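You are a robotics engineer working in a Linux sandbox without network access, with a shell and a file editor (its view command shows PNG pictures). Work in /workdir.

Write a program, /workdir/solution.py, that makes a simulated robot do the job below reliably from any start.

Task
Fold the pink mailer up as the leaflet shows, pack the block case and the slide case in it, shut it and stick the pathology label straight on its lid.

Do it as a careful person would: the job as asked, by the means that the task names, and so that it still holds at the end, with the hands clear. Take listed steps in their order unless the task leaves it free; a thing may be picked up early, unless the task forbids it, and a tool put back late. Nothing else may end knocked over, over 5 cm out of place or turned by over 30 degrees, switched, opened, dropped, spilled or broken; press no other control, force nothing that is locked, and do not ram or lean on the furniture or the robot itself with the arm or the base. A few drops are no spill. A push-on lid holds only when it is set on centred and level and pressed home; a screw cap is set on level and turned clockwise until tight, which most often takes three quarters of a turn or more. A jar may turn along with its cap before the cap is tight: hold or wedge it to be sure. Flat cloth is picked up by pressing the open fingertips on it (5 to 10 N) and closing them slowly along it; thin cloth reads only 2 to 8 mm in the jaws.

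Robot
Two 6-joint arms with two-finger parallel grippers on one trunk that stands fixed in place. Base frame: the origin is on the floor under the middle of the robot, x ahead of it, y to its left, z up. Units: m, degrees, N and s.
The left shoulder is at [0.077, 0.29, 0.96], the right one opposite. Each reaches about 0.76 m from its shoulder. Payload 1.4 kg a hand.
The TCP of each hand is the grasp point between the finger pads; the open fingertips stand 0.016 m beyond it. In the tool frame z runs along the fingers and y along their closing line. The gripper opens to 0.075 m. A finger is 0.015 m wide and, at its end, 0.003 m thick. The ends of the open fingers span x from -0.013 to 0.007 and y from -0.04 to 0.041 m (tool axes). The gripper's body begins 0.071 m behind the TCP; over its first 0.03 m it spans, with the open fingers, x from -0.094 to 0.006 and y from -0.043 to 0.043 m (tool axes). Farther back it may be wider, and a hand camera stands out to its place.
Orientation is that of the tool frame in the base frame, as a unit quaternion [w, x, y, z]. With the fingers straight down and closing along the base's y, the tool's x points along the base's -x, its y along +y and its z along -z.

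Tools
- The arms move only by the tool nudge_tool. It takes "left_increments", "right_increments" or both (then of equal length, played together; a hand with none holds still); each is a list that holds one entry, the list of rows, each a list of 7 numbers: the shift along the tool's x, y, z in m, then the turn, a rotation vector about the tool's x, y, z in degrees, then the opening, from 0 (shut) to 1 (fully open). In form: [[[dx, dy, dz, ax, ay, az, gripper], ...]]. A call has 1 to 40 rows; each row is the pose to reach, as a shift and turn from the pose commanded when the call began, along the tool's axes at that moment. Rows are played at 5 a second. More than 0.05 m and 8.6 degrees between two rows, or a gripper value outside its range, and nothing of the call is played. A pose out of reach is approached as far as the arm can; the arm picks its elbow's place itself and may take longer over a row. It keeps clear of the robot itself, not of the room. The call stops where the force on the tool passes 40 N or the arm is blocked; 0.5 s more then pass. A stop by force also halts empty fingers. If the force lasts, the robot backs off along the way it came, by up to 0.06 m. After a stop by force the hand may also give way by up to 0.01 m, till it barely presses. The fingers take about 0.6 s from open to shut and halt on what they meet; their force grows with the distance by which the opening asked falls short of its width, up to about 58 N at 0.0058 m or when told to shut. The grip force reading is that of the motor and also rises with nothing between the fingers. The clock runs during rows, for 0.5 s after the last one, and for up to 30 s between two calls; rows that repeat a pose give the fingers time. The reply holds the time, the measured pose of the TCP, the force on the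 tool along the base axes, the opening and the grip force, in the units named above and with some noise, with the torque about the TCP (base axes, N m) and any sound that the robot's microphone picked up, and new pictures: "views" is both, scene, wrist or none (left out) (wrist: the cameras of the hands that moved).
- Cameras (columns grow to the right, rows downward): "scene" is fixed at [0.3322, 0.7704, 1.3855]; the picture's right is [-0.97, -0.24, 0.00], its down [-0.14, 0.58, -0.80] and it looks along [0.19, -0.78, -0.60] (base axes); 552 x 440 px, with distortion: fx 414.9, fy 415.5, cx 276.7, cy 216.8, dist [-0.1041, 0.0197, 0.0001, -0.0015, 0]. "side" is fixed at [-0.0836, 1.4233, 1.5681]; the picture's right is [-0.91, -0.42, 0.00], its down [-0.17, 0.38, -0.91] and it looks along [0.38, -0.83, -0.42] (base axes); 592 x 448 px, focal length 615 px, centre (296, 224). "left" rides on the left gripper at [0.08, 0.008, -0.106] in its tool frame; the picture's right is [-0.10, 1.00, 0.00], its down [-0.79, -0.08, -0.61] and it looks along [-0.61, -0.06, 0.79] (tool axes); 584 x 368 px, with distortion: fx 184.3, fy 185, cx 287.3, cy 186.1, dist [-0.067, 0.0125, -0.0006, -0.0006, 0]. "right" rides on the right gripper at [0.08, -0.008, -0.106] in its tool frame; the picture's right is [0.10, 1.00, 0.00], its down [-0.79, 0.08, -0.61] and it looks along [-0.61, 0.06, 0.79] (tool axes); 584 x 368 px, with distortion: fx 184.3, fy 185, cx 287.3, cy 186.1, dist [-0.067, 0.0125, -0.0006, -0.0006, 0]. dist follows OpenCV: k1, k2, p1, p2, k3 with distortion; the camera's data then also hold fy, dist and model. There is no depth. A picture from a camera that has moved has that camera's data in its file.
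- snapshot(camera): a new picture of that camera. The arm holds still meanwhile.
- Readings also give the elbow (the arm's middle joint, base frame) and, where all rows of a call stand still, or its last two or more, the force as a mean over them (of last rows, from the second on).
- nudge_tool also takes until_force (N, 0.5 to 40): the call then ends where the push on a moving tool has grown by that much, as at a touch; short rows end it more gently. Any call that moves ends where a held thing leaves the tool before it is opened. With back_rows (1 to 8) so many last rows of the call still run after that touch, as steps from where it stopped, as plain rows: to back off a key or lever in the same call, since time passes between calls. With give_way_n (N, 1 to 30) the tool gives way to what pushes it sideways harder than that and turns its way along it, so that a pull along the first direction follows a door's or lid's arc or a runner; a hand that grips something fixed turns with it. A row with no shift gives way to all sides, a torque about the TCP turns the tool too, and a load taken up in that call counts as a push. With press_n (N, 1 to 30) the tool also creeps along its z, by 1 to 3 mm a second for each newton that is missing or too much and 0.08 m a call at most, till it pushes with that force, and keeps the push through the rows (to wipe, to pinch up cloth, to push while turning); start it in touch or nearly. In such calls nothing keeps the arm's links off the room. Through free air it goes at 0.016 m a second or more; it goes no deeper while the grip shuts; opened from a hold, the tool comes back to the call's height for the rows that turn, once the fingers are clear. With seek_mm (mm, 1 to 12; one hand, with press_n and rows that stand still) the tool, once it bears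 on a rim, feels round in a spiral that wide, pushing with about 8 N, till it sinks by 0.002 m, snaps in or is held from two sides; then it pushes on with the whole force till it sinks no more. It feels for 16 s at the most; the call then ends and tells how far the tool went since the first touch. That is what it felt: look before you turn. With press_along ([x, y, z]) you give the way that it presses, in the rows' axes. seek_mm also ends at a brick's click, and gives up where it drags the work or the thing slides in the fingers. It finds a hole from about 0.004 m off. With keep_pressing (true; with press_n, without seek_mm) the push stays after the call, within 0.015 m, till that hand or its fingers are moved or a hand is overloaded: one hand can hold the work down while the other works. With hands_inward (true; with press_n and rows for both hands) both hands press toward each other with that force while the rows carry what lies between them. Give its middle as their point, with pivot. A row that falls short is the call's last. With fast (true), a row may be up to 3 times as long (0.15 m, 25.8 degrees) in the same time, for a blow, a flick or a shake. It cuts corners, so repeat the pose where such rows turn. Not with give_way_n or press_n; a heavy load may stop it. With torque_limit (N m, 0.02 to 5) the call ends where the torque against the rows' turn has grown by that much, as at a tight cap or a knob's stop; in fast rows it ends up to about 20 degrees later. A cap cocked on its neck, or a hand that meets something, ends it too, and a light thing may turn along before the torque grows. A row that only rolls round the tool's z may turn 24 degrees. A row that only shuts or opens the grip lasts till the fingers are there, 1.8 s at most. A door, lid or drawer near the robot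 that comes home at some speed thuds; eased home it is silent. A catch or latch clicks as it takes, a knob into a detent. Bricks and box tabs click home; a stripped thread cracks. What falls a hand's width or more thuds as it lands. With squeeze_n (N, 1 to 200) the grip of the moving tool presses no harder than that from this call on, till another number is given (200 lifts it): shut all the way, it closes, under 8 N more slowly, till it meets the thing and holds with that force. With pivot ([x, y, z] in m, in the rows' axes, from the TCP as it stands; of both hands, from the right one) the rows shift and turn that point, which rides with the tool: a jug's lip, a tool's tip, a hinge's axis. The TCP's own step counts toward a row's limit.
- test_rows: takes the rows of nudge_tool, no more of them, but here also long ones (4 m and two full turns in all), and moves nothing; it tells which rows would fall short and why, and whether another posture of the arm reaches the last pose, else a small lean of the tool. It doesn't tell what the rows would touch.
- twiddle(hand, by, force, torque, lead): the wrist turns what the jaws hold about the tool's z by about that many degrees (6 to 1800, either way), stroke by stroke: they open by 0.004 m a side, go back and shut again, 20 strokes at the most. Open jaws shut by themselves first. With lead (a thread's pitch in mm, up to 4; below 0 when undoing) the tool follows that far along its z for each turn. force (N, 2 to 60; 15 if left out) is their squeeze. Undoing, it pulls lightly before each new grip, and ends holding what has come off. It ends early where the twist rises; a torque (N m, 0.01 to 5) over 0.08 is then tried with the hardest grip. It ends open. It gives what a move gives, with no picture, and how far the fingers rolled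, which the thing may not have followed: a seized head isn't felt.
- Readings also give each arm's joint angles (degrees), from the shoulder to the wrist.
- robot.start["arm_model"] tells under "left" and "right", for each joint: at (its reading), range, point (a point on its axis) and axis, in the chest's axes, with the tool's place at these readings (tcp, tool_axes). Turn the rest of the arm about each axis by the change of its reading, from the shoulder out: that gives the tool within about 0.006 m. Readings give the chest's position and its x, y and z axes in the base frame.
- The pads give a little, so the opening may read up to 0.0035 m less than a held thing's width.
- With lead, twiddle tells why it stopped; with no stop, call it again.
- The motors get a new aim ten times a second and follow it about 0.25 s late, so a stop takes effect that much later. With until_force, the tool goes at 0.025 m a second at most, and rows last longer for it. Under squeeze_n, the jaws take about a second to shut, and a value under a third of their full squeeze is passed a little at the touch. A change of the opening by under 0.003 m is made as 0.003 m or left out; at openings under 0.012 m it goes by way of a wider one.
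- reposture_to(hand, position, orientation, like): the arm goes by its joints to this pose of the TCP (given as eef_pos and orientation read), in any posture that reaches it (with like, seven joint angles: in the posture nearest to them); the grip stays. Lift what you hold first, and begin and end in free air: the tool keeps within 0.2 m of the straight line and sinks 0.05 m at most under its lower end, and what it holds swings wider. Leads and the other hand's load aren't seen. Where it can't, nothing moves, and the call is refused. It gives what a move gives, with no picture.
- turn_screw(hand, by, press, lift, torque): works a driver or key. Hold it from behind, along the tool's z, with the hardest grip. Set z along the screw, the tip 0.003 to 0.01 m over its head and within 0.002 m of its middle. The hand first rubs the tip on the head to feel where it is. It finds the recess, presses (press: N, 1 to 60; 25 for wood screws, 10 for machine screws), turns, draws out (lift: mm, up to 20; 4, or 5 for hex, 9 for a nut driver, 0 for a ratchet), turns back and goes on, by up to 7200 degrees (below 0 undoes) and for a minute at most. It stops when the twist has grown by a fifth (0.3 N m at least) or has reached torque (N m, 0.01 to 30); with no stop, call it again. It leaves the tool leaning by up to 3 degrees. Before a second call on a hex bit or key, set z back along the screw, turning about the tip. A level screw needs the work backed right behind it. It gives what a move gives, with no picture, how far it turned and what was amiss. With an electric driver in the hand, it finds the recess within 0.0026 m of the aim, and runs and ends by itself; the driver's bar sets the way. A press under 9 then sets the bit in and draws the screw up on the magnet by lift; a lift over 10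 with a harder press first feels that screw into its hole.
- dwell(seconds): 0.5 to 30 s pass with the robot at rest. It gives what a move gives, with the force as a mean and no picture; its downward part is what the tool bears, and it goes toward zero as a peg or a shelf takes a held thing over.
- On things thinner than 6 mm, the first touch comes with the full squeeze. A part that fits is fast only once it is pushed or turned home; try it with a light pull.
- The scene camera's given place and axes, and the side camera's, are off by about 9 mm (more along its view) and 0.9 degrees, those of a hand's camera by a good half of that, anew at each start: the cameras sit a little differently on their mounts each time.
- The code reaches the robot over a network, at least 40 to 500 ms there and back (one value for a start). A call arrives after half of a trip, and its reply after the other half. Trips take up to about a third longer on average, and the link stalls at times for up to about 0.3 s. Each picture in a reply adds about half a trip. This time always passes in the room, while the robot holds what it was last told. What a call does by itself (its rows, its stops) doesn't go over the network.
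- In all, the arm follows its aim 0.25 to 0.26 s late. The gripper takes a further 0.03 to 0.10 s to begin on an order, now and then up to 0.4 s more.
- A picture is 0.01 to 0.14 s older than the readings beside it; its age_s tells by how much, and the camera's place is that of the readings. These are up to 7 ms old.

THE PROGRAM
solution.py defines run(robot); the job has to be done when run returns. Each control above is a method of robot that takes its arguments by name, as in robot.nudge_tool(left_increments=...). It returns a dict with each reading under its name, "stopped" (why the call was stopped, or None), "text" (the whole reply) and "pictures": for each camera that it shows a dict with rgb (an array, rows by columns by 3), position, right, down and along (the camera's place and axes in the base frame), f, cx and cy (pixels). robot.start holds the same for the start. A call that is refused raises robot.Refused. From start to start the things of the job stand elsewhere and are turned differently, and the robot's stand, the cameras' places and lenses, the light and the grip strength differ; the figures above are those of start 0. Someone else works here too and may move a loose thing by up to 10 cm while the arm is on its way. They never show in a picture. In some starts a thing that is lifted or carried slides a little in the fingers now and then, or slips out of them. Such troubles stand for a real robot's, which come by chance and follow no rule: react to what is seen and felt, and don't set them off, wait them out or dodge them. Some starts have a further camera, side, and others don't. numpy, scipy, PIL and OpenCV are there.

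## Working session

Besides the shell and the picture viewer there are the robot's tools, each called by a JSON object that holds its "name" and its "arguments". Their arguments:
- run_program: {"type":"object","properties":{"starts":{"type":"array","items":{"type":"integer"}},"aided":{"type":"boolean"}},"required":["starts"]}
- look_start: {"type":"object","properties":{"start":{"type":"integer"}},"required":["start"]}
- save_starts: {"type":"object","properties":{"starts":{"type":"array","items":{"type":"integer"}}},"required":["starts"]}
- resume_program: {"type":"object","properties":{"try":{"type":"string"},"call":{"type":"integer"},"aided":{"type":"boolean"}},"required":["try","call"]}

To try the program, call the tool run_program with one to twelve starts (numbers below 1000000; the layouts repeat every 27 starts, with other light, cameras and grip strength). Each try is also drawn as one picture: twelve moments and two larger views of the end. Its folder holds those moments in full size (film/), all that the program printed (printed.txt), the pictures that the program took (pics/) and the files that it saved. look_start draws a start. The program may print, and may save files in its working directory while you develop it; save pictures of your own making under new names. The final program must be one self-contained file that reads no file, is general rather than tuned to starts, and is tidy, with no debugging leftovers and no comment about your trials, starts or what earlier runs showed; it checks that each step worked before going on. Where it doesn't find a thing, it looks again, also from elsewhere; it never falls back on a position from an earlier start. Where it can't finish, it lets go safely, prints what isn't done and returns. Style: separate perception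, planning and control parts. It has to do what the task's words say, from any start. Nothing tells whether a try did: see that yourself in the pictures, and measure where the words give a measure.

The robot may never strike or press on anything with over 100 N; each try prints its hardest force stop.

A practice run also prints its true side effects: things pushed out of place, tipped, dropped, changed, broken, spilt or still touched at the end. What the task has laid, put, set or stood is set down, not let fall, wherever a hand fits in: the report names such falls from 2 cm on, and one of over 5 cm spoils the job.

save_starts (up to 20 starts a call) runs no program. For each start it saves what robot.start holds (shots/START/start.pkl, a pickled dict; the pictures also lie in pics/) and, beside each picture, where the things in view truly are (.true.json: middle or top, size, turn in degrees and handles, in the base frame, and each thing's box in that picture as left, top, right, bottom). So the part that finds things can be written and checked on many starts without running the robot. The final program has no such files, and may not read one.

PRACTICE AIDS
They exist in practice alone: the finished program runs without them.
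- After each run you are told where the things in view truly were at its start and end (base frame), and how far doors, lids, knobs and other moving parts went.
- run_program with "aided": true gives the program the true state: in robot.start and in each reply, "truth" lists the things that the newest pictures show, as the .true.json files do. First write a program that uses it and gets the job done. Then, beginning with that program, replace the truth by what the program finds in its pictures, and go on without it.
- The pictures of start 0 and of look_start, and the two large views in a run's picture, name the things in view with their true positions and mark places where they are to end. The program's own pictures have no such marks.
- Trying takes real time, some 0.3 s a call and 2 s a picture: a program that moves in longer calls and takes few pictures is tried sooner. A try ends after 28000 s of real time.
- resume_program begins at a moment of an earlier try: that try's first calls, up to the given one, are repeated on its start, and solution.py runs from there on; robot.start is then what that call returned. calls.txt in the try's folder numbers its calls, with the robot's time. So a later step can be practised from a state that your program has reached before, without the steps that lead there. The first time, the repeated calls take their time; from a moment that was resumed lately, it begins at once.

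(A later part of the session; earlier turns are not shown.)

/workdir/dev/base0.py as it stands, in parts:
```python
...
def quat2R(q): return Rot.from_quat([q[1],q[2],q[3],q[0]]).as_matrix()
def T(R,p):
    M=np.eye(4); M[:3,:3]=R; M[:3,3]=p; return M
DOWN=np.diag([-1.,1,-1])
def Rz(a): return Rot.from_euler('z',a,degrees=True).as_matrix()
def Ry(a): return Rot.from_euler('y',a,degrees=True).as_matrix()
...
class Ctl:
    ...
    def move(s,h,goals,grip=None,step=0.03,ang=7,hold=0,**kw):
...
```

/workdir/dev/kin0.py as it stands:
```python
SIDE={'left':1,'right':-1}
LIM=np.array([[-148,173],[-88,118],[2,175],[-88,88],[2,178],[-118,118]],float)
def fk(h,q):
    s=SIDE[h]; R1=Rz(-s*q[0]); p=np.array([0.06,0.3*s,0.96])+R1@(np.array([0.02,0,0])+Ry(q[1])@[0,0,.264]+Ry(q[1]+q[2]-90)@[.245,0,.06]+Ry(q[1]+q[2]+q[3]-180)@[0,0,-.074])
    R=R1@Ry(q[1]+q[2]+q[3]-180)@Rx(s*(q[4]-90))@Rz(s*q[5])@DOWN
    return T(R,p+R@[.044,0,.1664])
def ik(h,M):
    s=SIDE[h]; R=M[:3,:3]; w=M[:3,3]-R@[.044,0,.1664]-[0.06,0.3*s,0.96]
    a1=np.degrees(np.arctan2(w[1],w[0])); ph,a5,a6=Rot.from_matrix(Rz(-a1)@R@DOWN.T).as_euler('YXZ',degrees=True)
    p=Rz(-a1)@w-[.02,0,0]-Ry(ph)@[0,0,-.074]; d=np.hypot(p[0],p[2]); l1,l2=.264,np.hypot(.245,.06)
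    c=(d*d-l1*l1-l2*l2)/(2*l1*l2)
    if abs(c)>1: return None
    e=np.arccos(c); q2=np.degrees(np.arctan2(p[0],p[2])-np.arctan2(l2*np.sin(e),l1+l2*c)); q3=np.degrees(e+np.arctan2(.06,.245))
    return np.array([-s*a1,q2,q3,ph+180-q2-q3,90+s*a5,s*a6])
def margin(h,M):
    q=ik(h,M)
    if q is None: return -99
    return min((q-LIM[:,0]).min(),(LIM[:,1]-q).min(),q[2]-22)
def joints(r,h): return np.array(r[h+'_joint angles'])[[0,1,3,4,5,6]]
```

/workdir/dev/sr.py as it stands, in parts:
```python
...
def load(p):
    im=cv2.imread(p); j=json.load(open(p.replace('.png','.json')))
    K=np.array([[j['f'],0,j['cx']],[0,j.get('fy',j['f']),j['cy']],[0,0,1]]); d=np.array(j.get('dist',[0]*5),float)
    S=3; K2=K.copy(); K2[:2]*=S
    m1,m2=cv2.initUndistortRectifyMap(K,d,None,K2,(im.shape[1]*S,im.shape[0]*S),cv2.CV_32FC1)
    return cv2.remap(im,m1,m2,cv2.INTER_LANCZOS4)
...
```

```bash
cd /workdir; cat > dev/an1.py <<'E'
exec(open('dev/base0.py').read()); exec(open('dev/kin0.py').read())
np.set_printoptions(precision=2)
for run in ['004_start20','004_start47','004_start12']:
    st,data=pickle.load(open(f'runs/{run}/data.pkl','rb'))
    for h in SIDE:
        D=[(ik(h,M),joints(r,h),k,r) for hh,M,r,k in data if hh==h]
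        e=np.array([a-b for a,b,k,r in D]); dq=np.diff([b for a,b,k,r in D],axis=0); e=e[1:]
        print(run,h)
        for j in range(6):
            up=dq[:,j]>.25; dn=dq[:,j]<-.25
            print('  j',j+1,'up %.2f+-%.2f'%(e[up,j].mean(),e[up,j].std()),'dn %.2f+-%.2f'%(e[dn,j].mean(),e[dn,j].std()),'range %.2f %.2f'%(e[:,j].min(),e[:,j].max()))
st,data=pickle.load(open(f'runs/004_start20/data.pkl','rb'))
for hh,M,r,k in data[:24]:
    print(k,r['time'],ik(hh,M),ik(hh,M)-joints(r,hh),(M[:3,3]-r[hh+'_eef_pos'])*1000,r[hh+'_ft_force'])
E
python3 dev/an1.py; grep -c . runs/004*/printed.txt
```

```text
004_start20 left
  j 1 up 0.33+-0.19 dn -0.43+-0.17 range -0.78 0.74
  j 2 up 1.33+-0.35 dn -1.41+-0.84 range -2.79 2.30
  j 3 up 0.87+-0.49 dn -0.94+-0.57 range -2.12 1.63
  j 4 up 1.09+-0.77 dn -1.29+-1.09 range -3.57 2.88
  j 5 up 0.54+-0.43 dn -0.77+-0.44 range -1.86 1.10
  j 6 up 0.86+-0.33 dn -0.78+-0.44 range -1.57 1.53
004_start20 right
  j 1 up 0.44+-0.17 dn -0.36+-0.18 range -0.71 0.88
  j 2 up 1.09+-0.53 dn -1.39+-0.88 range -2.64 2.16
  j 3 up 0.95+-0.59 dn -0.93+-0.76 range -2.40 3.15
  j 4 up 1.34+-0.96 dn -1.11+-1.12 range -3.70 3.00
  j 5 up 0.68+-0.40 dn -0.65+-0.37 range -1.13 1.27
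  j 6 up 0.64+-0.47 dn -0.74+-0.36 range -1.25 1.53
004_start47 left
  j 1 up 0.39+-0.12 dn -0.39+-0.13 range -0.58 0.60
  j 2 up 1.21+-0.42 dn -1.41+-0.91 range -2.77 2.04
  j 3 up 0.89+-0.42 dn -0.84+-0.52 range -1.77 1.45
  j 4 up 1.15+-0.77 dn -1.20+-1.01 range -3.67 2.65
  j 5 up 0.66+-0.47 dn -0.64+-0.43 range -1.66 1.25
  j 6 up 0.79+-0.26 dn -0.83+-0.48 range -1.78 1.43
004_start47 right
  j 1 up 0.33+-0.13 dn -0.44+-0.13 range -0.74 0.54
  j 2 up 1.39+-0.45 dn -1.43+-0.85 range -2.55 2.21
  j 3 up 0.75+-0.33 dn -1.28+-0.43 range -2.07 1.32
  j 4 up 1.45+-0.81 dn -1.12+-1.11 range -4.00 3.20
  j 5 up 0.84+-0.33 dn -0.65+-0.35 range -1.27 1.37
  j 6 up 0.75+-0.41 dn -0.80+-0.35 range -1.31 1.66
004_start12 left
  j 1 up 0.31+-0.11 dn -0.34+-0.12 range -0.61 0.58
  j 2 up 1.13+-0.37 dn -1.28+-0.78 range -2.56 1.81
  j 3 up 0.76+-0.48 dn -1.15+-0.44 range -1.97 1.40
  j 4 up 1.15+-0.69 dn -1.30+-0.94 range -3.35 2.60
  j 5 up 0.85+-0.37 dn -0.79+-0.52 range -1.85 1.28
  j 6 up 0.83+-0.32 dn -0.89+-0.29 range -1.61 1.39
004_start12 right
  j 1 up 0.29+-0.14 dn -0.37+-0.16 range -0.70 0.58
  j 2 up 1.21+-0.88 dn -1.44+-1.07 range -3.24 2.37
  j 3 up 0.64+-0.47 dn -1.21+-0.35 range -2.03 1.58
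  j 4 up 1.26+-0.80 dn -0.96+-0.87 range -3.31 2.65
  j 5 up 0.76+-0.48 dn -0.71+-0.49 range -1.37 1.47
  j 6 up 0.87+-0.37 dn -0.75+-0.30 range -1.22 1.84
pic 9.1 [ 24.33  17.16 126.43   4.2   78.92 -14.94] [ 0.53  0.86  0.13 -1.1  -0.38 -0.14] [-0.84 -5.11 -4.08] [-0.2, 1.2, 0.5]
small 10.3 [ 23.9   17.14 125.6    5.29  78.27 -14.6 ] [ 0.1   0.84 -0.7  -0.01 -0.93  0.1 ] [ 0.63 -4.57 -1.55] [-0.8, 0.3, -0.8]
small 11.3 [ 23.48  18.43 125.74   3.33  77.69 -15.76] [-0.02  0.93 -0.56 -1.27 -0.71 -0.66] [ 5.14 -3.81 -1.31] [-1.0, 0.0, 0.1]
small 12.3 [ 21.14  12.65 128.32   6.78  76.7  -17.35] [-0.56 -1.35  0.82  1.38 -0.9  -0.95] [-6.28  4.5   2.32] [1.4, -0.3, 0.5]
pic 16.4 [17.97 51.29 61.34 68.24 72.88 63.84] [-0.43  1.09 -0.76  0.64 -0.82  1.04] [ 0.63  0.56 -3.78] [-3.2, -0.7, 0.0]
small 17.5 [16.69 52.87 58.2  72.55 72.23 61.31] [-0.31  1.27 -0.8   1.55 -0.67 -0.79] [-4.06  1.77 -4.34] [-2.9, 0.9, -0.2]
small 18.8 [18.1  52.75 61.19 67.1  73.7  62.27] [ 0.1   1.05  1.19 -1.2   0.8   0.37] [ -2.39   1.45 -14.25] [-0.7, 0.5, -0.4]
small 19.8 [17.7  51.02 61.91 68.05 72.27 62.56] [-0.2  -0.68  1.31  0.25 -0.83  0.46] [-4.94  0.69  0.86] [1.5, -1.1, 0.0]
pic 22.4 [ 21.48  12.14 120.11  26.42  69.18  35.29] [ 0.48 -1.06  0.21 -0.48 -0.82 -0.71] [-1.19 -4.47  5.83] [1.2, 0.5, 0.1]
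small 23.5 [ 20.79  14.63 118.66  26.56  67.82  33.82] [-0.11  0.93 -1.14 -0.24 -1.08 -0.88] [ 4.58 -3.77  1.18] [-1.4, -0.2, -0.3]
small 24.5 [ 23.85  10.71 121.62  25.32  69.88  38.03] [ 0.45 -1.49  0.82 -0.98  1.08  1.53] [ 1.29 -1.45  4.82] [1.7, -0.1, 0.8]
small 25.6 [ 22.32   5.02 124.05  29.    69.29  37.09] [-0.58 -1.08  0.75  1.6   0.19 -0.01] [-6.42  6.34 -0.  ] [1.3, -0.1, 0.3]
pic 29.6 [ 34.92  47.08  64.37  69.57 103.43 -37.24] [ 0.22  1.18 -0.73  0.47  0.73 -0.84] [ 0.86  0.6  -4.36] [-2.2, 1.1, 0.3]
small 30.7 [ 34.59  46.49  64.54  70.11 101.94 -36.91] [-0.01  0.59 -0.56  0.91 -0.66 -0.31] [-2.25 -0.   -2.24] [-0.6, 0.7, 0.4]
small 31.9 [ 35.19  48.24  60.03  73.86 103.29 -36.7 ] [ 0.29  1.44 -0.67  1.06  0.49 -0.1 ] [-2.59  0.82 -6.41] [-2.5, 2.1, 0.3]
small 32.9 [ 35.35  40.83  76.85  62.03 101.66 -36.77] [ 0.45 -2.47  1.05 -3.57 -0.74 -0.17] [  7.98 -12.     9.07] [1.1, -1.6, -0.6]
pic 34.7 [ 36.4   47.57  57.41  69.84  92.62 -43.85] [ 0.4   1.07 -0.69  0.84 -0.78 -0.45] [-4.08 -3.57 -5.27] [-2.4, 2.2, -1.0]
small 35.9 [ 35.78  47.23  57.94  70.16  90.31 -44.38] [-0.02  0.33  0.44  0.36 -1.09 -0.58] [-4.32 -0.05 -5.53] [-2.0, 1.7, -0.5]
small 37.0 [ 36.7   45.87  62.88  66.61  93.31 -43.6 ] [ 0.6  -0.83  0.88 -1.09  1.01  0.2 ] [ 0.58 -2.68  2.89] [1.4, -1.7, 0.2]
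small 38.2 [ 38.21  38.86  63.71  73.88  92.25 -43.54] [ 0.41 -1.24  1.31  1.58 -0.35  0.36] [-11.57   3.28   3.65] [1.7, -1.5, 0.6]
pic 40.8 [44.47 47.84 69.35 59.42 80.36  7.75] [-0.03  1.24  0.75 -0.98 -0.74  0.65] [ -3.24  -0.55 -11.82] [-0.1, 0.5, 1.1]
small 42.0 [45.12 48.53 68.41 59.61 81.08  8.66] [ 0.22  1.53 -0.19 -0.79 -0.02  0.76] [ -1.02  -2.28 -10.52] [-1.5, 0.7, 0.2]
small 43.0 [43.94 43.11 77.88 55.24 79.57  6.13] [-0.66 -2.79  1.18 -2.36 -1.13 -1.17] [ 8.63 -4.98 13.45] [1.5, -1.9, -0.9]
small 44.0 [44.09 46.32 71.18 59.57 79.92  6.96] [-0.41  1.52 -0.62  1.47 -0.58 -0.04] [-2.77  4.83 -7.38] [-0.9, 1.3, 1.0]
runs/004_start12/printed.txt:0
runs/004_start20/printed.txt:0
runs/004_start47/printed.txt:0
```

```bash
cd /workdir; cat > dev/flat0.py <<'E'
import cv2
from scipy.optimize import least_squares
from scipy.ndimage import map_coordinates
HALF=[(10.5,-114.5),(80,-114.5),(80,-111.5),(104,-111),(128.3,-95.5),(128.3,-58),(124,-54.5),(None),(83,-52),(147.5,-52),(147.5,-48.8),(215,-45.5),(215,-9),None,(215,9),(215,45.5),(147.5,48.8),(147.5,52),(83,52),None,(124,54.5),(128.3,58),(128.3,95.5),(104,111),(86,111.5),None,(80,118.5),(92,123.5),(103,131),(116,145),(126.5,160),(126.5,187.5),(73.5,206),(73.5,214),(68.3,214),(68.3,250),(66,259),(58,267.5),(48,270.3),(0,270.3)]
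def outline(half=HALF,ds=6):
    P=[];N=[];I=[]
    for i,(a,b) in enumerate(zip(half[:-1],half[1:])):
        if a is None or b is None: continue
        a,b=np.array(a,float),np.array(b,float); L=np.linalg.norm(b-a)
        if L<7: continue
        d=(b-a)/L; n=np.array([d[1],-d[0]])
        for t in np.linspace(3,L-3,max(1,int(L/ds))):
            p=a+d*t
            if abs(abs(p[1])-52)<1 and p[0]<132: continue
            for s in(1,-1): P.append(p*[s,1]); N.append(n*[s,1]); I.append(i)
    return np.array(P)/1000,np.array(N),np.array(I)
def camT(p): return T(np.array([p['right'],p['down'],p['along']]).T,p['position'])
def ortho(M):
    u,_,v=np.linalg.svd(M[:3,:3]); return T(u@v,M[:3,3])
def proj(p,C,P):
    Q=(P-C[:3,3])@C[:3,:3]; z=np.maximum(Q[:,2],1e-3); x,y=Q[:,0]/z,Q[:,1]/z; d=p.get('dist',[0]*5); r2=x*x+y*y
    f=1+d[0]*r2+d[1]*r2*r2+d[4]*r2**3
    u=x*f+2*d[2]*x*y+d[3]*(r2+2*x*x); v=y*f+d[2]*(r2+2*y*y)+2*d[3]*x*y
    return np.stack([u*p['f']+p['cx']-PO,v*p.get('fy',p['f'])+p['cy']-PO],1)
PO=0.5
def dT(x): return T(Rot.from_rotvec(x[3:6]).as_matrix(),x[:3])
def fitcam(p,C,B,half=HALF):
    f=p['rgb'].astype(np.float32); rg=cv2.GaussianBlur(f[...,0]-f[...,1],(0,0),.8); br=cv2.GaussianBlur(f.mean(2),(0,0),.8)
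    P2,N2,I=outline(half); H,W=rg.shape
    for rad in(30,20,10,5,3,3):
        Pw=np.c_[P2,P2[:,0]*0]@B[:3,:3].T+B[:3,3]; Nw=np.c_[N2,N2[:,0]*0]@B[:3,:3].T
        Pw[:,2]=np.where(((C[:3,3]-Pw)*Nw).sum(1)>0,.7415,.7428)
        u=proj(p,C,Pw); t=proj(p,C,Pw+np.cross([0,0,1],Nw)*.001)-u; n=np.c_[t[:,1],-t[:,0]]; n/=np.linalg.norm(n,axis=1)[:,None]+1e-9
        n*=np.sign(((proj(p,C,Pw+Nw*.001)-u)*n).sum(1))[:,None]
        s=np.arange(-rad-3,rad+3.01,.5); X=u[:,None]+n[:,None]*s[None,:,None]
        g=map_coordinates(rg,[X[...,1],X[...,0]],order=1,mode='nearest'); b=map_coordinates(br,[X[...,1],X[...,0]],order=1,mode='nearest')
        sc=g[:,:-12]-g[:,12:]; sc=np.where(b[:,12:]>.95*b[:,:-12],sc,0); dg=(g[:,5:-7]-g[:,7:-5])*(sc>15)
        k=dg.argmax(1); r=np.arange(len(k)); ok=(dg[r,k]>4)&(k>0)&(k<dg.shape[1]-1)&(u[:,0]>5)&(u[:,1]>5)&(u[:,0]<W-6)&(u[:,1]<H-6)
        w=np.exp(-.5*((np.arange(dg.shape[1])[None]-k[:,None])/3)**2)*np.maximum(g[:,5:-7]-g[:,7:-5],0)
        off=(w*s[6:-6]).sum(1)/(w.sum(1)+1e-9); q=u+n*off[:,None]
        if ok.sum()<30: return None
        res=lambda x:((proj(p,C@dT(x),Pw[ok])-q[ok])*n[ok]).sum(1)
        o=least_squares(lambda x:np.r_[res(x),x[:3]*50,x[3:]*5],np.zeros(6),loss='cauchy',f_scale=max(.4,rad/6),x_scale=.01); C=C@dT(o.x)
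    e=res(np.zeros(6))
    return dict(C=C,e=e,P=Pw[ok],q=q[ok],n=n[ok],I=I[ok],N=Nw[ok])
E
cat > dev/an2.py <<'E'
for f in('base0','kin0','flat0'): exec(open(f'dev/{f}.py').read())
np.set_printoptions(precision=1)
out={}
for run in ['004_start20','004_start47','004_start12']:
    st,data=pickle.load(open(f'runs/{run}/data.pkl','rb'))
    m=[t for t in st['truth'] if t['name']=='pink mailer'][0]; B=T(Rz(m['yaw']),m['centre']); L=[]
    for h,M,r,k in data:
        if k!='pic': continue
        p=r['pictures'][h]; C=ortho(camT(p)); o=fitcam(p,C,B)
        if o is None: print('fail'); continue
        o.update(h=h,r={k:v for k,v in r.items() if k!='pictures'},p={k:v for k,v in p.items() if k!='rgb'},M=M); L.append(o)
        if run[-2:]=='20':
            Tm=T(quat2R(r[h+'_orientation']),r[h+'_eef_pos']); Tt=o['C']@np.linalg.inv(C)@Tm
            print(h,joints(r,h),len(o['e']),'%.2f'%np.median(abs(o['e'])),(Tt[:3,3]-Tm[:3,3])*1000,Rot.from_matrix(Tt[:3,:3]@Tm[:3,:3].T).as_rotvec(degrees=True))
    out[run]=(B,L)
pickle.dump(out,open('dev/pnp.pkl','wb'))
E
python3 dev/an2.py
```

```text
left [ 23.8  16.3 126.3   5.3  79.3 -14.8] 176 0.08 [-0.7  6.5  5.8] [ 1.1 -1.  -2.6]
left [18.4 50.2 62.1 67.6 73.7 62.8] 145 0.15 [-2.8  3.6  5.7] [-1.7 -1.2 -3.2]
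left [ 21.   13.2 119.9  26.9  70.   36. ] 184 0.10 [-1.8  6.8  4.6] [-0.2 -1.1 -2.9]
left [ 34.7  45.9  65.1  69.1 102.7 -36.4] 159 0.11 [2.6 0.3 3.5] [-0.4  0.9 -2.5]
left [ 36.   46.5  58.1  69.   93.4 -43.4] 154 0.31 [2.8 2.1 4.2] [-0.1  0.2 -2.7]
left [44.5 46.6 68.6 60.4 81.1  7.1] 127 0.17 [5.1 4.5 3.8] [-0.3 -0.  -2.9]
left [25.8 44.7 82.2 29.9 67.5 27.3] 124 0.18 [-2.1  4.4  2.6] [ 0.5 -1.1 -2.9]
left [ 51.2  42.6  87.6  42.3 114.8 -20.6] 129 0.31 [1.3 1.2 4. ] [ 1.2  1.3 -2.4]
left [ 36.9  18.2 118.2  19.5  94.2  53.6] 170 0.17 [-5.   3.6  3.8] [ 0.8 -0.2 -3.6]
left [ 43.1  52.2  48.7  76.   71.3 -73.1] 89 0.11 [ 4.3 -2.1  3.4] [-0.2 -1.3 -2.3]
left [ 28.7  20.8 106.2  41.5  65.  -22.2] 154 0.12 [2.7 3.8 3.8] [-0.5 -1.3 -3.2]
left [30.7 40.  73.5 61.8 68.3 54. ] 169 0.17 [-0.8  2.1  4.1] [-1.  -0.9 -3.1]
left [32.5 34.4 88.7 48.9 92.6 69.8] 156 0.26 [-4.8  1.2  4.7] [-0.4  0.3 -3.5]
left [ 35.6  42.8  84.6  60.3  70.4 -40.9] 92 0.23 [7.7 1.2 2.8] [-1.3 -0.9 -2.6]
left [ 40.1  44.2  58.5  62.2  80.  -50.5] 111 0.07 [ 4.9 -0.8  4. ] [ 0.6 -0.4 -3. ]
left [ 44.3  49.   64.3  72.5 112.3  35.8] 168 0.13 [ 0.5 -0.5  4.2] [-0.1  1.8 -2.3]
left [ 49.8  32.2 102.3  17.7 116.3  30.8] 155 0.09 [-3.3  4.1  2.3] [ 2.1  0.7 -2.5]
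left [ 44.9  43.2  65.6  66.4  91.6 -33.6] 133 0.11 [ 0.3 -4.1  3.3] [ 0.6 -0.1 -2.6]
left [ 38.8  22.2  99.7  31.4  76.5 -53.4] 113 0.12 [ 1.2 -1.4  4.7] [ 1.3 -1.2 -3. ]
left [ 30.5  26.9 102.5  30.1 104.7  62.1] 145 0.08 [-6.9  1.7  5. ] [ 0.1  0.5 -3.8]
left [ 18.6  20.2 106.1  30.2  66.8  34.9] 163 0.16 [-3.   6.   3.4] [-0.1 -1.3 -3.2]
left [ 33.   22.5 108.3  22.7  68.4 -17.5] 154 0.12 [2.  4.6 4.3] [ 0.5 -1.5 -2.5]
left [ 37.3  33.6  82.6  48.3 105.2   5. ] 157 0.13 [-0.5  3.   4.8] [ 0.6  0.8 -2.8]
left [31.5 44.4 67.8 66.4 87.6 52.7] 161 0.30 [-0.9  1.4  5.2] [-0.9  0.1 -3.2]
right [31.1 41.2 68.4 65.6 80.5 37.4] 183 0.12 [ 1.6 -7.3  4.7] [ 0.7 -0.1  0.1]
right [27.9 40.4 90.2 40.1 71.4  3.5] 135 0.15 [ 0.9 -6.1  3.1] [0.8 0.  0.4]
right [37.9 29.2 95.5 31.9 61.4  9.3] 121 0.10 [ 1.7 -9.4  2.5] [0.6 0.  0.2]
right [53.3 53.  61.3 53.2 97.1 -3.4] 130 0.18 [ 1.6 -4.7  3.8] [0.7 0.6 0.1]
right [ 61.6  59.6  44.   73.9  97.4 -70.9] 97 0.30 [3.1 0.4 2.8] [0.3 1.5 0.1]
right [ 29.8  27.2 101.3  35.9  83.8  60.2] 155 0.12 [-3.5 -6.1  3.9] [ 0.5 -0.2  0.7]
right [ 42.7  31.1  97.2  22.5 112.6  59.2] 137 0.13 [-4.9 -8.   2.8] [0.8 0.2 1.1]
right [38.5 34.  96.9 15.  94.8 45.1] 127 0.08 [-5.6 -5.6  3.7] [0.3 0.  0.7]
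right [ 51.9  22.6 103.2  29.5  80.7 -60. ] 105 0.19 [ 3.6 -3.2  5.2] [0.1 0.9 0.6]
right [ 45.8  53.9  60.6  61.  113.9  17.1] 137 0.11 [-1.8 -1.7  4.3] [0.8 0.4 0.5]
right [29.5 39.3 80.6 48.6 80.7 53.3] 152 0.12 [-2.6 -5.8  3.6] [ 0.5 -0.1  0.6]
right [ 39.1  31.9 105.6  10.2  92.7 -62.4] 170 0.20 [-0.6 -5.4  3.4] [0.8 0.6 0.6]
right [ 39.3  34.4  92.5  17.9  70.3 -80.9] 92 0.09 [0.4 0.3 3.9] [0.2 0.9 1.2]
right [ 44.9  32.   98.9  25.9  99.  -35.5] 151 0.09 [ 0.5 -5.   3.5] [1.1 0.6 0.8]
right [44.6 65.9 32.9 68.9 86.2 18.1] 140 0.28 [ 2.2 -6.   4. ] [0.3 0.1 0. ]
right [43.7 67.5 33.7 72.6 72.5 17.4] 139 0.30 [ 1.6 -4.5  3.6] [0.4 0.1 0.1]
right [ 40.7  29.4 103.   23.9  66.2 -55.5] 120 0.07 [ 1.9 -2.6  4.5] [0.3 0.6 0.8]
right [ 36.8  38.   84.4  46.7  74.  -29. ] 139 0.12 [ 1.8 -4.6  3.9] [1.2 0.2 0.6]
right [ 46.   20.7 115.2  13.1  79.9 -33.5] 139 0.09 [ 1.1 -6.5  3.4] [0.7 0.4 0.5]
right [ 53.   46.3  68.6  66.9 100.8 -51.7] 151 0.37 [ 2.8 -1.8  3.5] [ 1.4  0.9 -0. ]
right [ 50.8  41.8  75.5  57.3  91.5 -25.6] 147 0.16 [ 1.2 -3.6  3.3] [0.9 0.6 0.6]
right [50.9 39.6 70.2 34.8 98.8  6.2] 117 0.10 [-1.7 -4.3  2.6] [0.1 0.  0.2]
right [ 48.7  36.2  84.9  29.2 104.7   7.1] 155 0.13 [-3.6 -3.5  2.2] [0.4 0.4 0.8]
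right [ 51.8  57.8  49.7  63.2 115.4 -57.6] 157 0.31 [ 0.6 -2.7  2.8] [1.3 1.  0.3]
```

```bash
cd /workdir; cat > dev/an3.py <<'E'
for f in('base0','kin0','flat0'): exec(open(f'dev/{f}.py').read())
np.set_printoptions(precision=2)
out=pickle.load(open('dev/pnp.pkl','rb'))
def grav(h,q):
    # gravity torque for rough masses
    def U(q):
        s=SIDE[h]; p3=Ry(q[1])@[0,0,.264]; p4=p3+Ry(q[1]+q[2]-90)@[.245,0,.06]; M=fk(h,q); g=(M@[-.04,0,-.11,1])[2]-.96
        return 9.81*(1.2*p3[2]/2+1.0*(p3[2]+p4[2])/2+.5*(p4[2]-.04*np.cos(np.radians(q[1]+q[2]+q[3]-180)))+.8*g)
    return np.array([-(U(q+e*.01)-U(q-e*.01))/np.radians(.02) for e in np.eye(6)])
for run,(B,L) in out.items():
  for h in SIDE:
    D=[o for o in L if o['h']==h]
    Tm=[T(quat2R(o['r'][h+'_orientation']),o['r'][h+'_eef_pos']) for o in D]
    X=np.mean([np.linalg.inv(a)@ortho(camT(o['p'])) for a,o in zip(Tm,D)],0); X=ortho(X)
    Q=[ik(h,ortho(camT(o['p']))@np.linalg.inv(X)) for o in D]; G=[grav(h,q) for q in Q]
    E=[np.clip((ik(h,o['M'])-q)/[.4,1.1,.85,.9,.75,.8],-1,1) for o,q in zip(D,Q)]
    def model(x,i): return fk(h,Q[i]+x[:6]+x[12:18]*G[i]+x[18:24]*np.tanh(G[i]/.1)+x[24:30]*E[i])@X@dT(x[6:12]*[.001,.001,.001,.01745,.01745,.01745])
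    for name,use in(('off',12),('+flex',18),('+lash',24),('+dir',30)):
        def res(y):
            x=np.r_[y,np.zeros(30-use)]
            return np.concatenate([((proj(o['p'],model(x,i),o['P'][::3])-o['q'][::3])*o['n'][::3]).sum(1) for i,o in enumerate(D)]+[y*.2])
        s=least_squares(res,np.zeros(use),loss='soft_l1',f_scale=.3,max_nfev=15); x=np.r_[s.x,np.zeros(30-use)]
        tip=[((o['C']@np.linalg.inv(X@dT(x[6:12]*[.001,.001,.001,.01745,.01745,.01745])))[:3,3]-(model(x,i)@np.linalg.inv(X@dT(x[6:12]*[.001,.001,.001,.01745,.01745,.01745])))[:3,3])*1000 for i,o in enumerate(D)]
        print(run,h,name,'%.2f'%np.median(abs(s.fun)),np.std(tip,0),*[x[i:i+6] for i in range(0,use,6)])
    print(np.round(X,4).tolist())
E
python3 dev/an3.py
```

```text
004_start20 left off 0.61 [1.35 1.66 0.67] [-0.26  0.24  0.19 -0.66 -0.73 -3.51] [ 0.84  4.72 -6.58  0.45  0.04 -0.21]
004_start20 left +flex 0.54 [1.22 1.68 0.59] [-0.27 -0.65 -0.16 -0.41 -0.75 -3.53] [ 0.86  2.48 -4.7   0.33  0.09 -0.23] [ 0.    0.07  0.04  0.91  0.45 15.51]
004_start20 left +lash 0.48 [1.15 1.69 0.66] [-0.26 -0.33  0.37 -0.47 -0.74 -3.44] [ 0.8   2.83 -5.09  0.32  0.08 -0.11] [ 0.    0.08 -0.17  0.48 -5.07  0.07] [ 0.   -0.33  0.37  0.23  0.89  1.78]
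004_start20 left +dir 0.35 [0.86 1.44 0.49] [-0.33 -0.46  0.42 -0.61 -0.83 -3.36] [ 0.71  3.68 -4.81  0.37  0.    0.02] [-0.    0.1  -0.12  0.52 -3.56  0.04] [ 0.   -0.46  0.42  0.16  0.7   0.65] [-0.19 -0.07 -0.02 -0.04 -0.05 -0.05]
[[-0.0986, -0.7868, -0.6093, 0.0796], [0.9951, -0.0789, -0.0593, 0.0075], [-0.0014, -0.6122, 0.7907, -0.1062], [0.0, 0.0, 0.0, 1.0]]
004_start20 right off 0.59 [0.92 1.86 0.68] [-0.32  0.16  0.36 -0.32 -0.59 -1.27] [-0.89  2.36 -6.02 -0.55 -0.36  0.68]
004_start20 right +flex 0.57 [1.12 1.71 0.7 ] [-0.3  -0.91  0.89 -0.06 -0.56 -1.5 ] [-1.   -0.55 -3.   -0.58 -0.41  0.92] [ 0.    0.05 -0.1   0.67  1.67 11.74]
004_start20 right +lash 0.54 [1.15 1.71 0.69] [-0.33 -0.45  0.4  -0.14 -0.6  -1.49] [-0.97 -0.65 -2.87 -0.59 -0.39  0.89] [-0.    0.04 -0.08  0.5   1.41  0.06] [ 0.   -0.45  0.4   0.17  0.05  1.34]
004_start20 right +dir 0.34 [0.74 1.54 0.57] [-0.31 -0.3  -0.05 -0.2  -0.67 -1.37] [-0.98  1.22 -4.39 -0.59 -0.42  0.78] [-0.    0.05  0.1   0.34 -0.38 -0.  ] [ 0.   -0.3  -0.05  0.09  0.24  0.23] [-0.2  -0.09 -0.02 -0.02 -0.12 -0.07]
[[0.0967, -0.7863, -0.6103, 0.08], [0.9953, 0.0768, 0.0588, -0.0072], [0.0006, -0.6131, 0.79, -0.1077], [0.0, 0.0, 0.0, 1.0]]
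004_start47 left off 0.59 [1.25 1.52 0.72] [-0.25  0.24  0.28 -0.79 -0.72 -5.15] [ 1.9  -1.17 -8.99 -0.19  1.18 -1.21]
004_start47 left +flex 0.54 [1.14 1.56 0.62] [-0.26 -0.51 -0.12 -0.48 -0.73 -5.13] [ 1.86 -3.21 -7.3  -0.29  1.22 -1.19] [ 0.    0.06  0.03  0.87  0.43 15.42]
004_start47 left +lash 0.52 [1.09 1.57 0.65] [-0.26 -0.22  0.38 -0.59 -0.74 -5.01] [ 1.75 -2.59 -7.93 -0.31  1.23 -1.03] [ 0.    0.07 -0.17  0.38 -5.07  0.08] [ 0.   -0.22  0.38  0.23  0.84  1.8 ]
004_start47 left +dir 0.36 [0.67 1.28 0.53] [-0.3  -0.42  0.5  -0.68 -0.81 -5.13] [ 1.52 -2.01 -7.27 -0.3   1.21 -1.09] [-0.    0.1  -0.15  0.47 -3.56  0.04] [ 0.   -0.42  0.5   0.15  0.64  0.68] [-0.19 -0.08 -0.02 -0.04 -0.09 -0.06]
[[-0.098, -0.7871, -0.609, 0.0797], [0.9952, -0.0781, -0.0592, 0.0076], [-0.001, -0.6119, 0.7909, -0.1062], [0.0, 0.0, 0.0, 1.0]]
004_start47 right off 0.60 [0.91 1.73 0.68] [-0.29  0.22  0.37 -0.43 -0.49 -0.36] [ 0.14 -0.25 -0.31 -0.49  0.36 -0.53]
004_start47 right +flex 0.55 [1.1  1.58 0.74] [-0.27 -0.94  0.74 -0.12 -0.49 -0.55] [-0.03 -3.49  3.17 -0.51  0.32 -0.32] [ 0.    0.05 -0.06  0.71  1.78 12.67]
004_start47 right +lash 0.53 [1.12 1.57 0.73] [-0.3  -0.43  0.28 -0.22 -0.51 -0.56] [-0.02 -3.43  3.18 -0.51  0.35 -0.33] [ 0.    0.04 -0.02  0.48  2.24  0.07] [ 0.   -0.43  0.28  0.18 -0.07  1.48]
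004_start47 right +dir 0.33 [0.67 1.37 0.61] [-0.31 -0.21 -0.15 -0.16 -0.55 -0.37] [ 0.09 -1.67  1.61 -0.54  0.31 -0.49] [-0.    0.04  0.11  0.27  0.86  0.01] [ 0.   -0.21 -0.15  0.1   0.05  0.48] [-0.19 -0.04  0.03 -0.02 -0.08 -0.07]
[[0.0973, -0.7863, -0.6101, 0.08], [0.9953, 0.0766, 0.06, -0.0073], [-0.0004, -0.6131, 0.79, -0.1077], [0.0, 0.0, 0.0, 1.0]]
004_start12 left off 0.90 [1.6  1.65 1.29] [-0.77  1.34 -1.08  1.53 -0.6  -1.4 ] [ 0.85 -0.97  2.08  0.25  0.14 -0.66]
004_start12 left +flex 0.71 [1.33 1.36 0.85] [-0.84  2.53 -2.77  2.02 -0.68 -0.95] [ 0.48 -2.58  1.24 -0.13  0.05 -0.24] [ 0.   -0.09  0.21  0.47 -1.06 26.52]
004_start12 left +lash 0.65 [1.4  1.23 0.98] [-0.86  1.22 -0.79  2.15 -0.67 -1.02] [ 0.49 -3.32  1.56 -0.18  0.04 -0.23] [ 0.   -0.07 -0.12 -0.2  -2.84  0.12] [-0.    1.22 -0.79  0.44  0.3   2.73]
004_start12 left +dir 0.46 [1.07 1.06 0.84] [-0.99  0.86 -0.72  1.94 -0.76 -1.25] [ 0.57 -2.48  2.81 -0.04 -0.06 -0.32] [ 0.   -0.03 -0.03 -0.02 -1.43  0.13] [ 0.    0.86 -0.72  0.3   0.09  1.57] [-0.22 -0.13 -0.08 -0.15 -0.08 -0.18]
[[-0.0985, -0.7866, -0.6095, 0.0797], [0.9951, -0.078, -0.0603, 0.0076], [-0.0001, -0.6125, 0.7905, -0.1061], [0.0, 0.0, 0.0, 1.0]]
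004_start12 right off 1.10 [1.48 2.54 1.79] [-0.37  1.02 -0.97  2.95  3.08  3.58] [  1.51  -1.28 -10.     0.32   1.22  -0.38]
004_start12 right +flex 0.85 [1.69 2.24 1.08] [-0.43  2.69 -1.66  4.24  2.85  4.04] [ 2.03 -3.88 -9.26  0.18  1.16 -0.89] [ 0.   -0.1  -0.3   1.69  0.32  5.94]
004_start12 right +lash 0.86 [1.47 2.68 1.51] [-0.33  0.29  0.23  2.74  2.91  3.51] [ 2.31 -3.74 -5.48  0.66  0.91 -0.43] [-0.    0.   -0.51  1.82  1.36 -0.06] [ 0.    0.29  0.23  1.04  0.1  -0.57]
004_start12 right +dir 0.58 [1.27 1.74 0.89] [-0.55  0.98 -1.92  3.77  2.81  4.13] [ 2.56 -2.17 -9.    0.31  1.28 -1.12] [-0.   -0.03  0.25  0.66 -0.22 -0.02] [-0.    0.99 -1.91  0.56  0.28 -0.05] [-0.21 -0.1   0.1  -0.05  0.18 -0.11]
[[0.097, -0.787, -0.6093, 0.08], [0.9953, 0.0771, 0.0589, -0.0072], [0.0006, -0.6121, 0.7908, -0.1077], [0.0, 0.0, 0.0, 1.0]]
```

```bash
cd /workdir
cat > dev/e3.py <<'E'
def run(robot):
    c=Ctl(robot); data=[]
    for h in SIDE: c.move(h,[T(DOWN,[.27,.42*SIDE[h],.98])])
    for g in (1,.6,.3,0):
        for h in SIDE:
            r=c.move(h,[T(Rz(-30*SIDE[h])@Ry(-10)@DOWN,[.42,.33*SIDE[h],.90])],grip=g,hold=3,views='wrist'); data.append(('self',h,r))
    z=np.array([np.cos(.9),np.sin(.9),0]); x=np.array([-z[1],z[0],0]); R=np.c_[x,np.cross(z,x),z]
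    M=T(R,[.40,-.04,.87]); print(ik('right',M)); c.move('right',[T(R,[.45,-.1,.95]),M],grip=1)
    cen=(M@[.065,0,.17,1])[:3]; print(cen)
    for g in (1,0):
      for roll in (-105,-75,-45,-15,15,45,75,105):
        az=np.degrees(np.arctan2(cen[1]-.3,cen[0]-.06)); Rl=Rz(az+roll*(1 if g else -1))@DOWN
        c.move('left',[T(Rl,np.r_[cen[:2],.80]+Rl@[.044,0,0])],grip=g,hold=2)
        r=robot.snapshot(camera='right'); r2=dict(c.last); r2['pictures']=r['pictures']; data.append(('other','right',r2))
    print(r.keys())
    pickle.dump((robot.start,data),open('data.pkl','wb'))
E
cat dev/base0.py dev/kin0.py dev/e3.py > solution.py
```

```text
(no output)
```

{"name": "run_program", "arguments": {"starts": [20]}}

```text
start 20: the program ran to its end; ended at 72 s after 43 calls; force stops 0; side effects: none; picture: runs/005_start20/film.png
truly, at the start (base frame, m): pink mailer middle [0.389, 0.033, 0.741], turned -87.0 degrees; block case middle [0.563, -0.236, 0.758], turned -87.0 degrees; pink mailer inside top [0.393, 0.034, 0.743], turned -87.0 degrees; slide case middle [0.491, -0.24, 0.757], turned -87.0 degrees; pathology label middle [0.664, -0.231, 0.823], turned -87.0 degrees; pink mailer front wall middle [0.306, 0.029, 0.741], turned to 0.0 degrees (shut 90.0, open 0.0); pink mailer left front ear middle [0.303, 0.132, 0.741], turned to -0.0 degrees (shut 90.0, open 0.0); pink mailer right front ear middle [0.312, -0.073, 0.741], turned to -0.0 degrees (shut 90.0, open 0.0); pink mailer left outer wall middle [0.384, 0.148, 0.741], turned to -0.0 degrees (shut 90.0, open 0.0); pink mailer right outer wall middle [0.395, -0.081, 0.741], turned to -0.0 degrees (shut 90.0, open 0.0); pink mailer right inner wall middle [0.398, -0.15,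 0.741], turned to -0.0 degrees (shut 90.0, open 0.0); pink mailer left wall top middle [0.382, 0.183, 0.741], turned to -0.0 degrees (shut 90.0, open 0.0); pink mailer right wall top middle [0.396, -0.116, 0.741], turned to -0.0 degrees (shut 90.0, open 0.0); pink mailer back wall middle [0.472, 0.037, 0.741], turned to -0.0 degrees (shut 90.0, open 0.0); pink mailer left inner wall middle [0.38, 0.217, 0.741], turned to -0.0 degrees (shut 90.0, open 0.0); pink mailer left back ear middle [0.466, 0.14, 0.741], turned to 0.0 degrees (shut 90.0, open 0.0)
truly, at the end (base frame, m): pink mailer middle [0.389, 0.033, 0.741], turned -87.0 degrees; block case middle [0.563, -0.236, 0.758], turned -87.0 degrees; pink mailer inside top [0.393, 0.034, 0.743], turned -87.0 degrees; slide case middle [0.491, -0.24, 0.757], turned -87.0 degrees; pathology label middle [0.664, -0.231, 0.823], turned -87.0 degrees; pink mailer left back ear middle [0.466, 0.14, 0.741], turned to 0.0 degrees (shut 90.0, open 0.0); pink mailer left lid wing middle [0.549, 0.136, 0.741], turned to 0.0 degrees (shut 90.0, open 0.0); pink mailer left outer wall middle [0.384, 0.148, 0.741], turned to -0.0 degrees (shut 90.0, open 0.0); pink mailer left wall top middle [0.382, 0.183, 0.741], turned to -0.0 degrees (shut 90.0, open 0.0); pink mailer left inner wall middle [0.38, 0.217, 0.741], turned to -0.0 degrees (shut 90.0, open 0.0); pink mailer back wall middle [0.472, 0.037, 0.741], turned to -0.0 degrees (shut 90.0, open 0.0); pink mailer lid middle [0.553, 0.041, 0.741], turned to -0.0 degrees (shut 90.0, open 0.0); pink mailer left front ear middle [0.303, 0.132, 0.741], turned to -0.0 degrees (shut 90.0, open 0.0); pink mailer right outer wall middle [0.395, -0.081, 0.741], turned to -0.0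 degrees (shut 90.0, open 0.0); pink mailer right back ear middle [0.475, -0.065, 0.741], turned to 0.0 degrees (shut 90.0, open 0.0); pink mailer right wall top middle [0.396, -0.116, 0.741], turned to -0.0 degrees (shut 90.0, open 0.0)
truly, parts that move: pink mailer front wall turns from 90 (shut) to 0 (open) degrees: 0 at the start, 0 to 0 on the way, 0 at the end; pink mailer left front ear turns from 90 (shut) to 0 (open) degrees: -0 at the start, -0 to -0 on the way, -0 at the end; pink mailer right front ear turns from 90 (shut) to 0 (open) degrees: -0 at the start, -0 to -0 on the way, -0 at the end; pink mailer left outer wall turns from 90 (shut) to 0 (open) degrees: -0 at the start, -0 to -0 on the way, -0 at the end; pink mailer right outer wall turns from 90 (shut) to 0 (open) degrees: -0 at the start, -0 to -0 on the way, -0 at the end; pink mailer right inner wall turns from 90 (shut) to 0 (open) degrees: -0 at the start, -0 to -0 on the way, -0 at the end; pink mailer left wall top turns from 90 (shut) to 0 (open) degrees: -0 at the start, -0 to -0 on the way, -0 at the end; pink mailer right wall top turns from 90 (shut) to 0 (open) degrees: -0 at the start, -0 to -0 on the way, -0 at the end
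[  20.6796   52.1708  144.5039 -106.6747   59.1134   90.    ]
[0.4548 0.1336 0.87  ]
dict_keys(['stopped', 'text', 'taken', 'pictures'])
```

```bash
cd /workdir; python3 - <<'E'
import pickle,numpy as np,cv2
st,data=pickle.load(open('runs/005_start20/data.pkl','rb'))
ims=[r['pictures'][h]['rgb'] for k,h,r in data]
g=lambda im:(255*(im/255.)**.55).astype(np.uint8)
sel=[0,6,8,10,12,14,16,18,20,22,23,1]
W=np.vstack([np.hstack([g(ims[i]) for i in sel[k:k+3]]) for k in range(0,12,3)])
cv2.imwrite('v/a.png',W[...,::-1])
E
```

```text
(no output)
```

View /workdir/v/a.png

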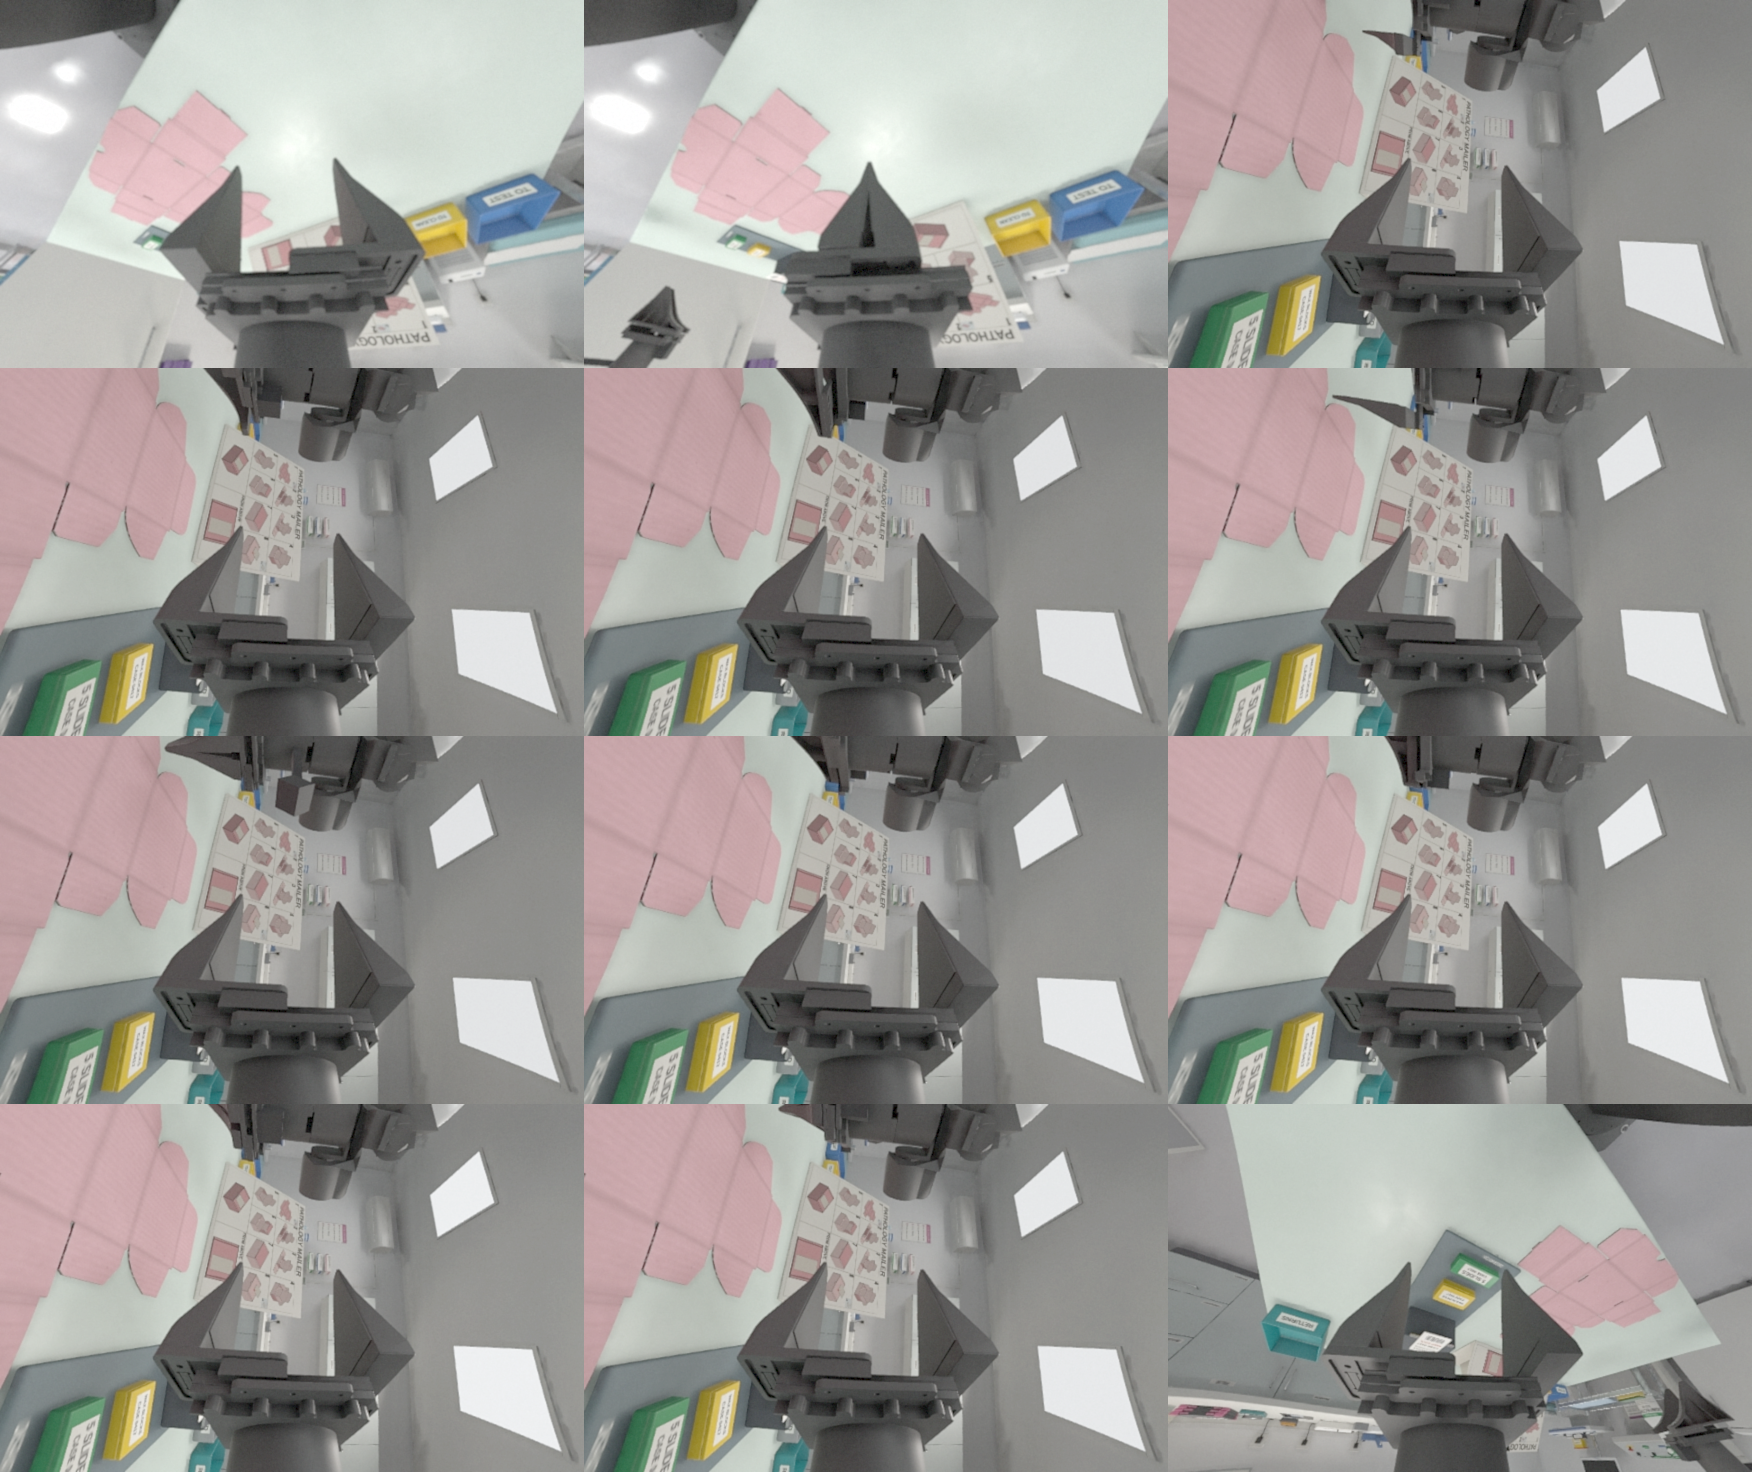

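```bash
cd /workdir; cat > dev/e3.py <<'E'
def run(robot):
    c=Ctl(robot); data=[]
    for h in SIDE: c.move(h,[T(DOWN,[.27,.42*SIDE[h],.98])])
    R=Rz(40)@Ry(-30)@DOWN
    M=T(R,[.45,-.06,.83]); print(ik('right',M)); c.move('right',[T(R,[.45,-.1,.95]),M],grip=0)
    cen=np.array([.40,.10])
    for g in (1,0):
      for roll in (-105,-75,-45,-15,15,45,75,105):
        az=np.degrees(np.arctan2(cen[1]-.3,cen[0]-.06)); Rl=Rz(az+roll*(1 if g else -1))@DOWN
        c.move('left',[T(Rl,np.r_[cen[:2],.785]+Rl@[.044,0,0])],grip=g,hold=2)
        r=robot.snapshot(camera='right'); r2=dict(c.last); r2['pictures']=r['pictures']; data.append(('other','right',r2))
    pickle.dump((robot.start,data),open('data.pkl','wb'))
E
cat dev/base0.py dev/kin0.py dev/e3.py > solution.py
```

```text
(no output)
```

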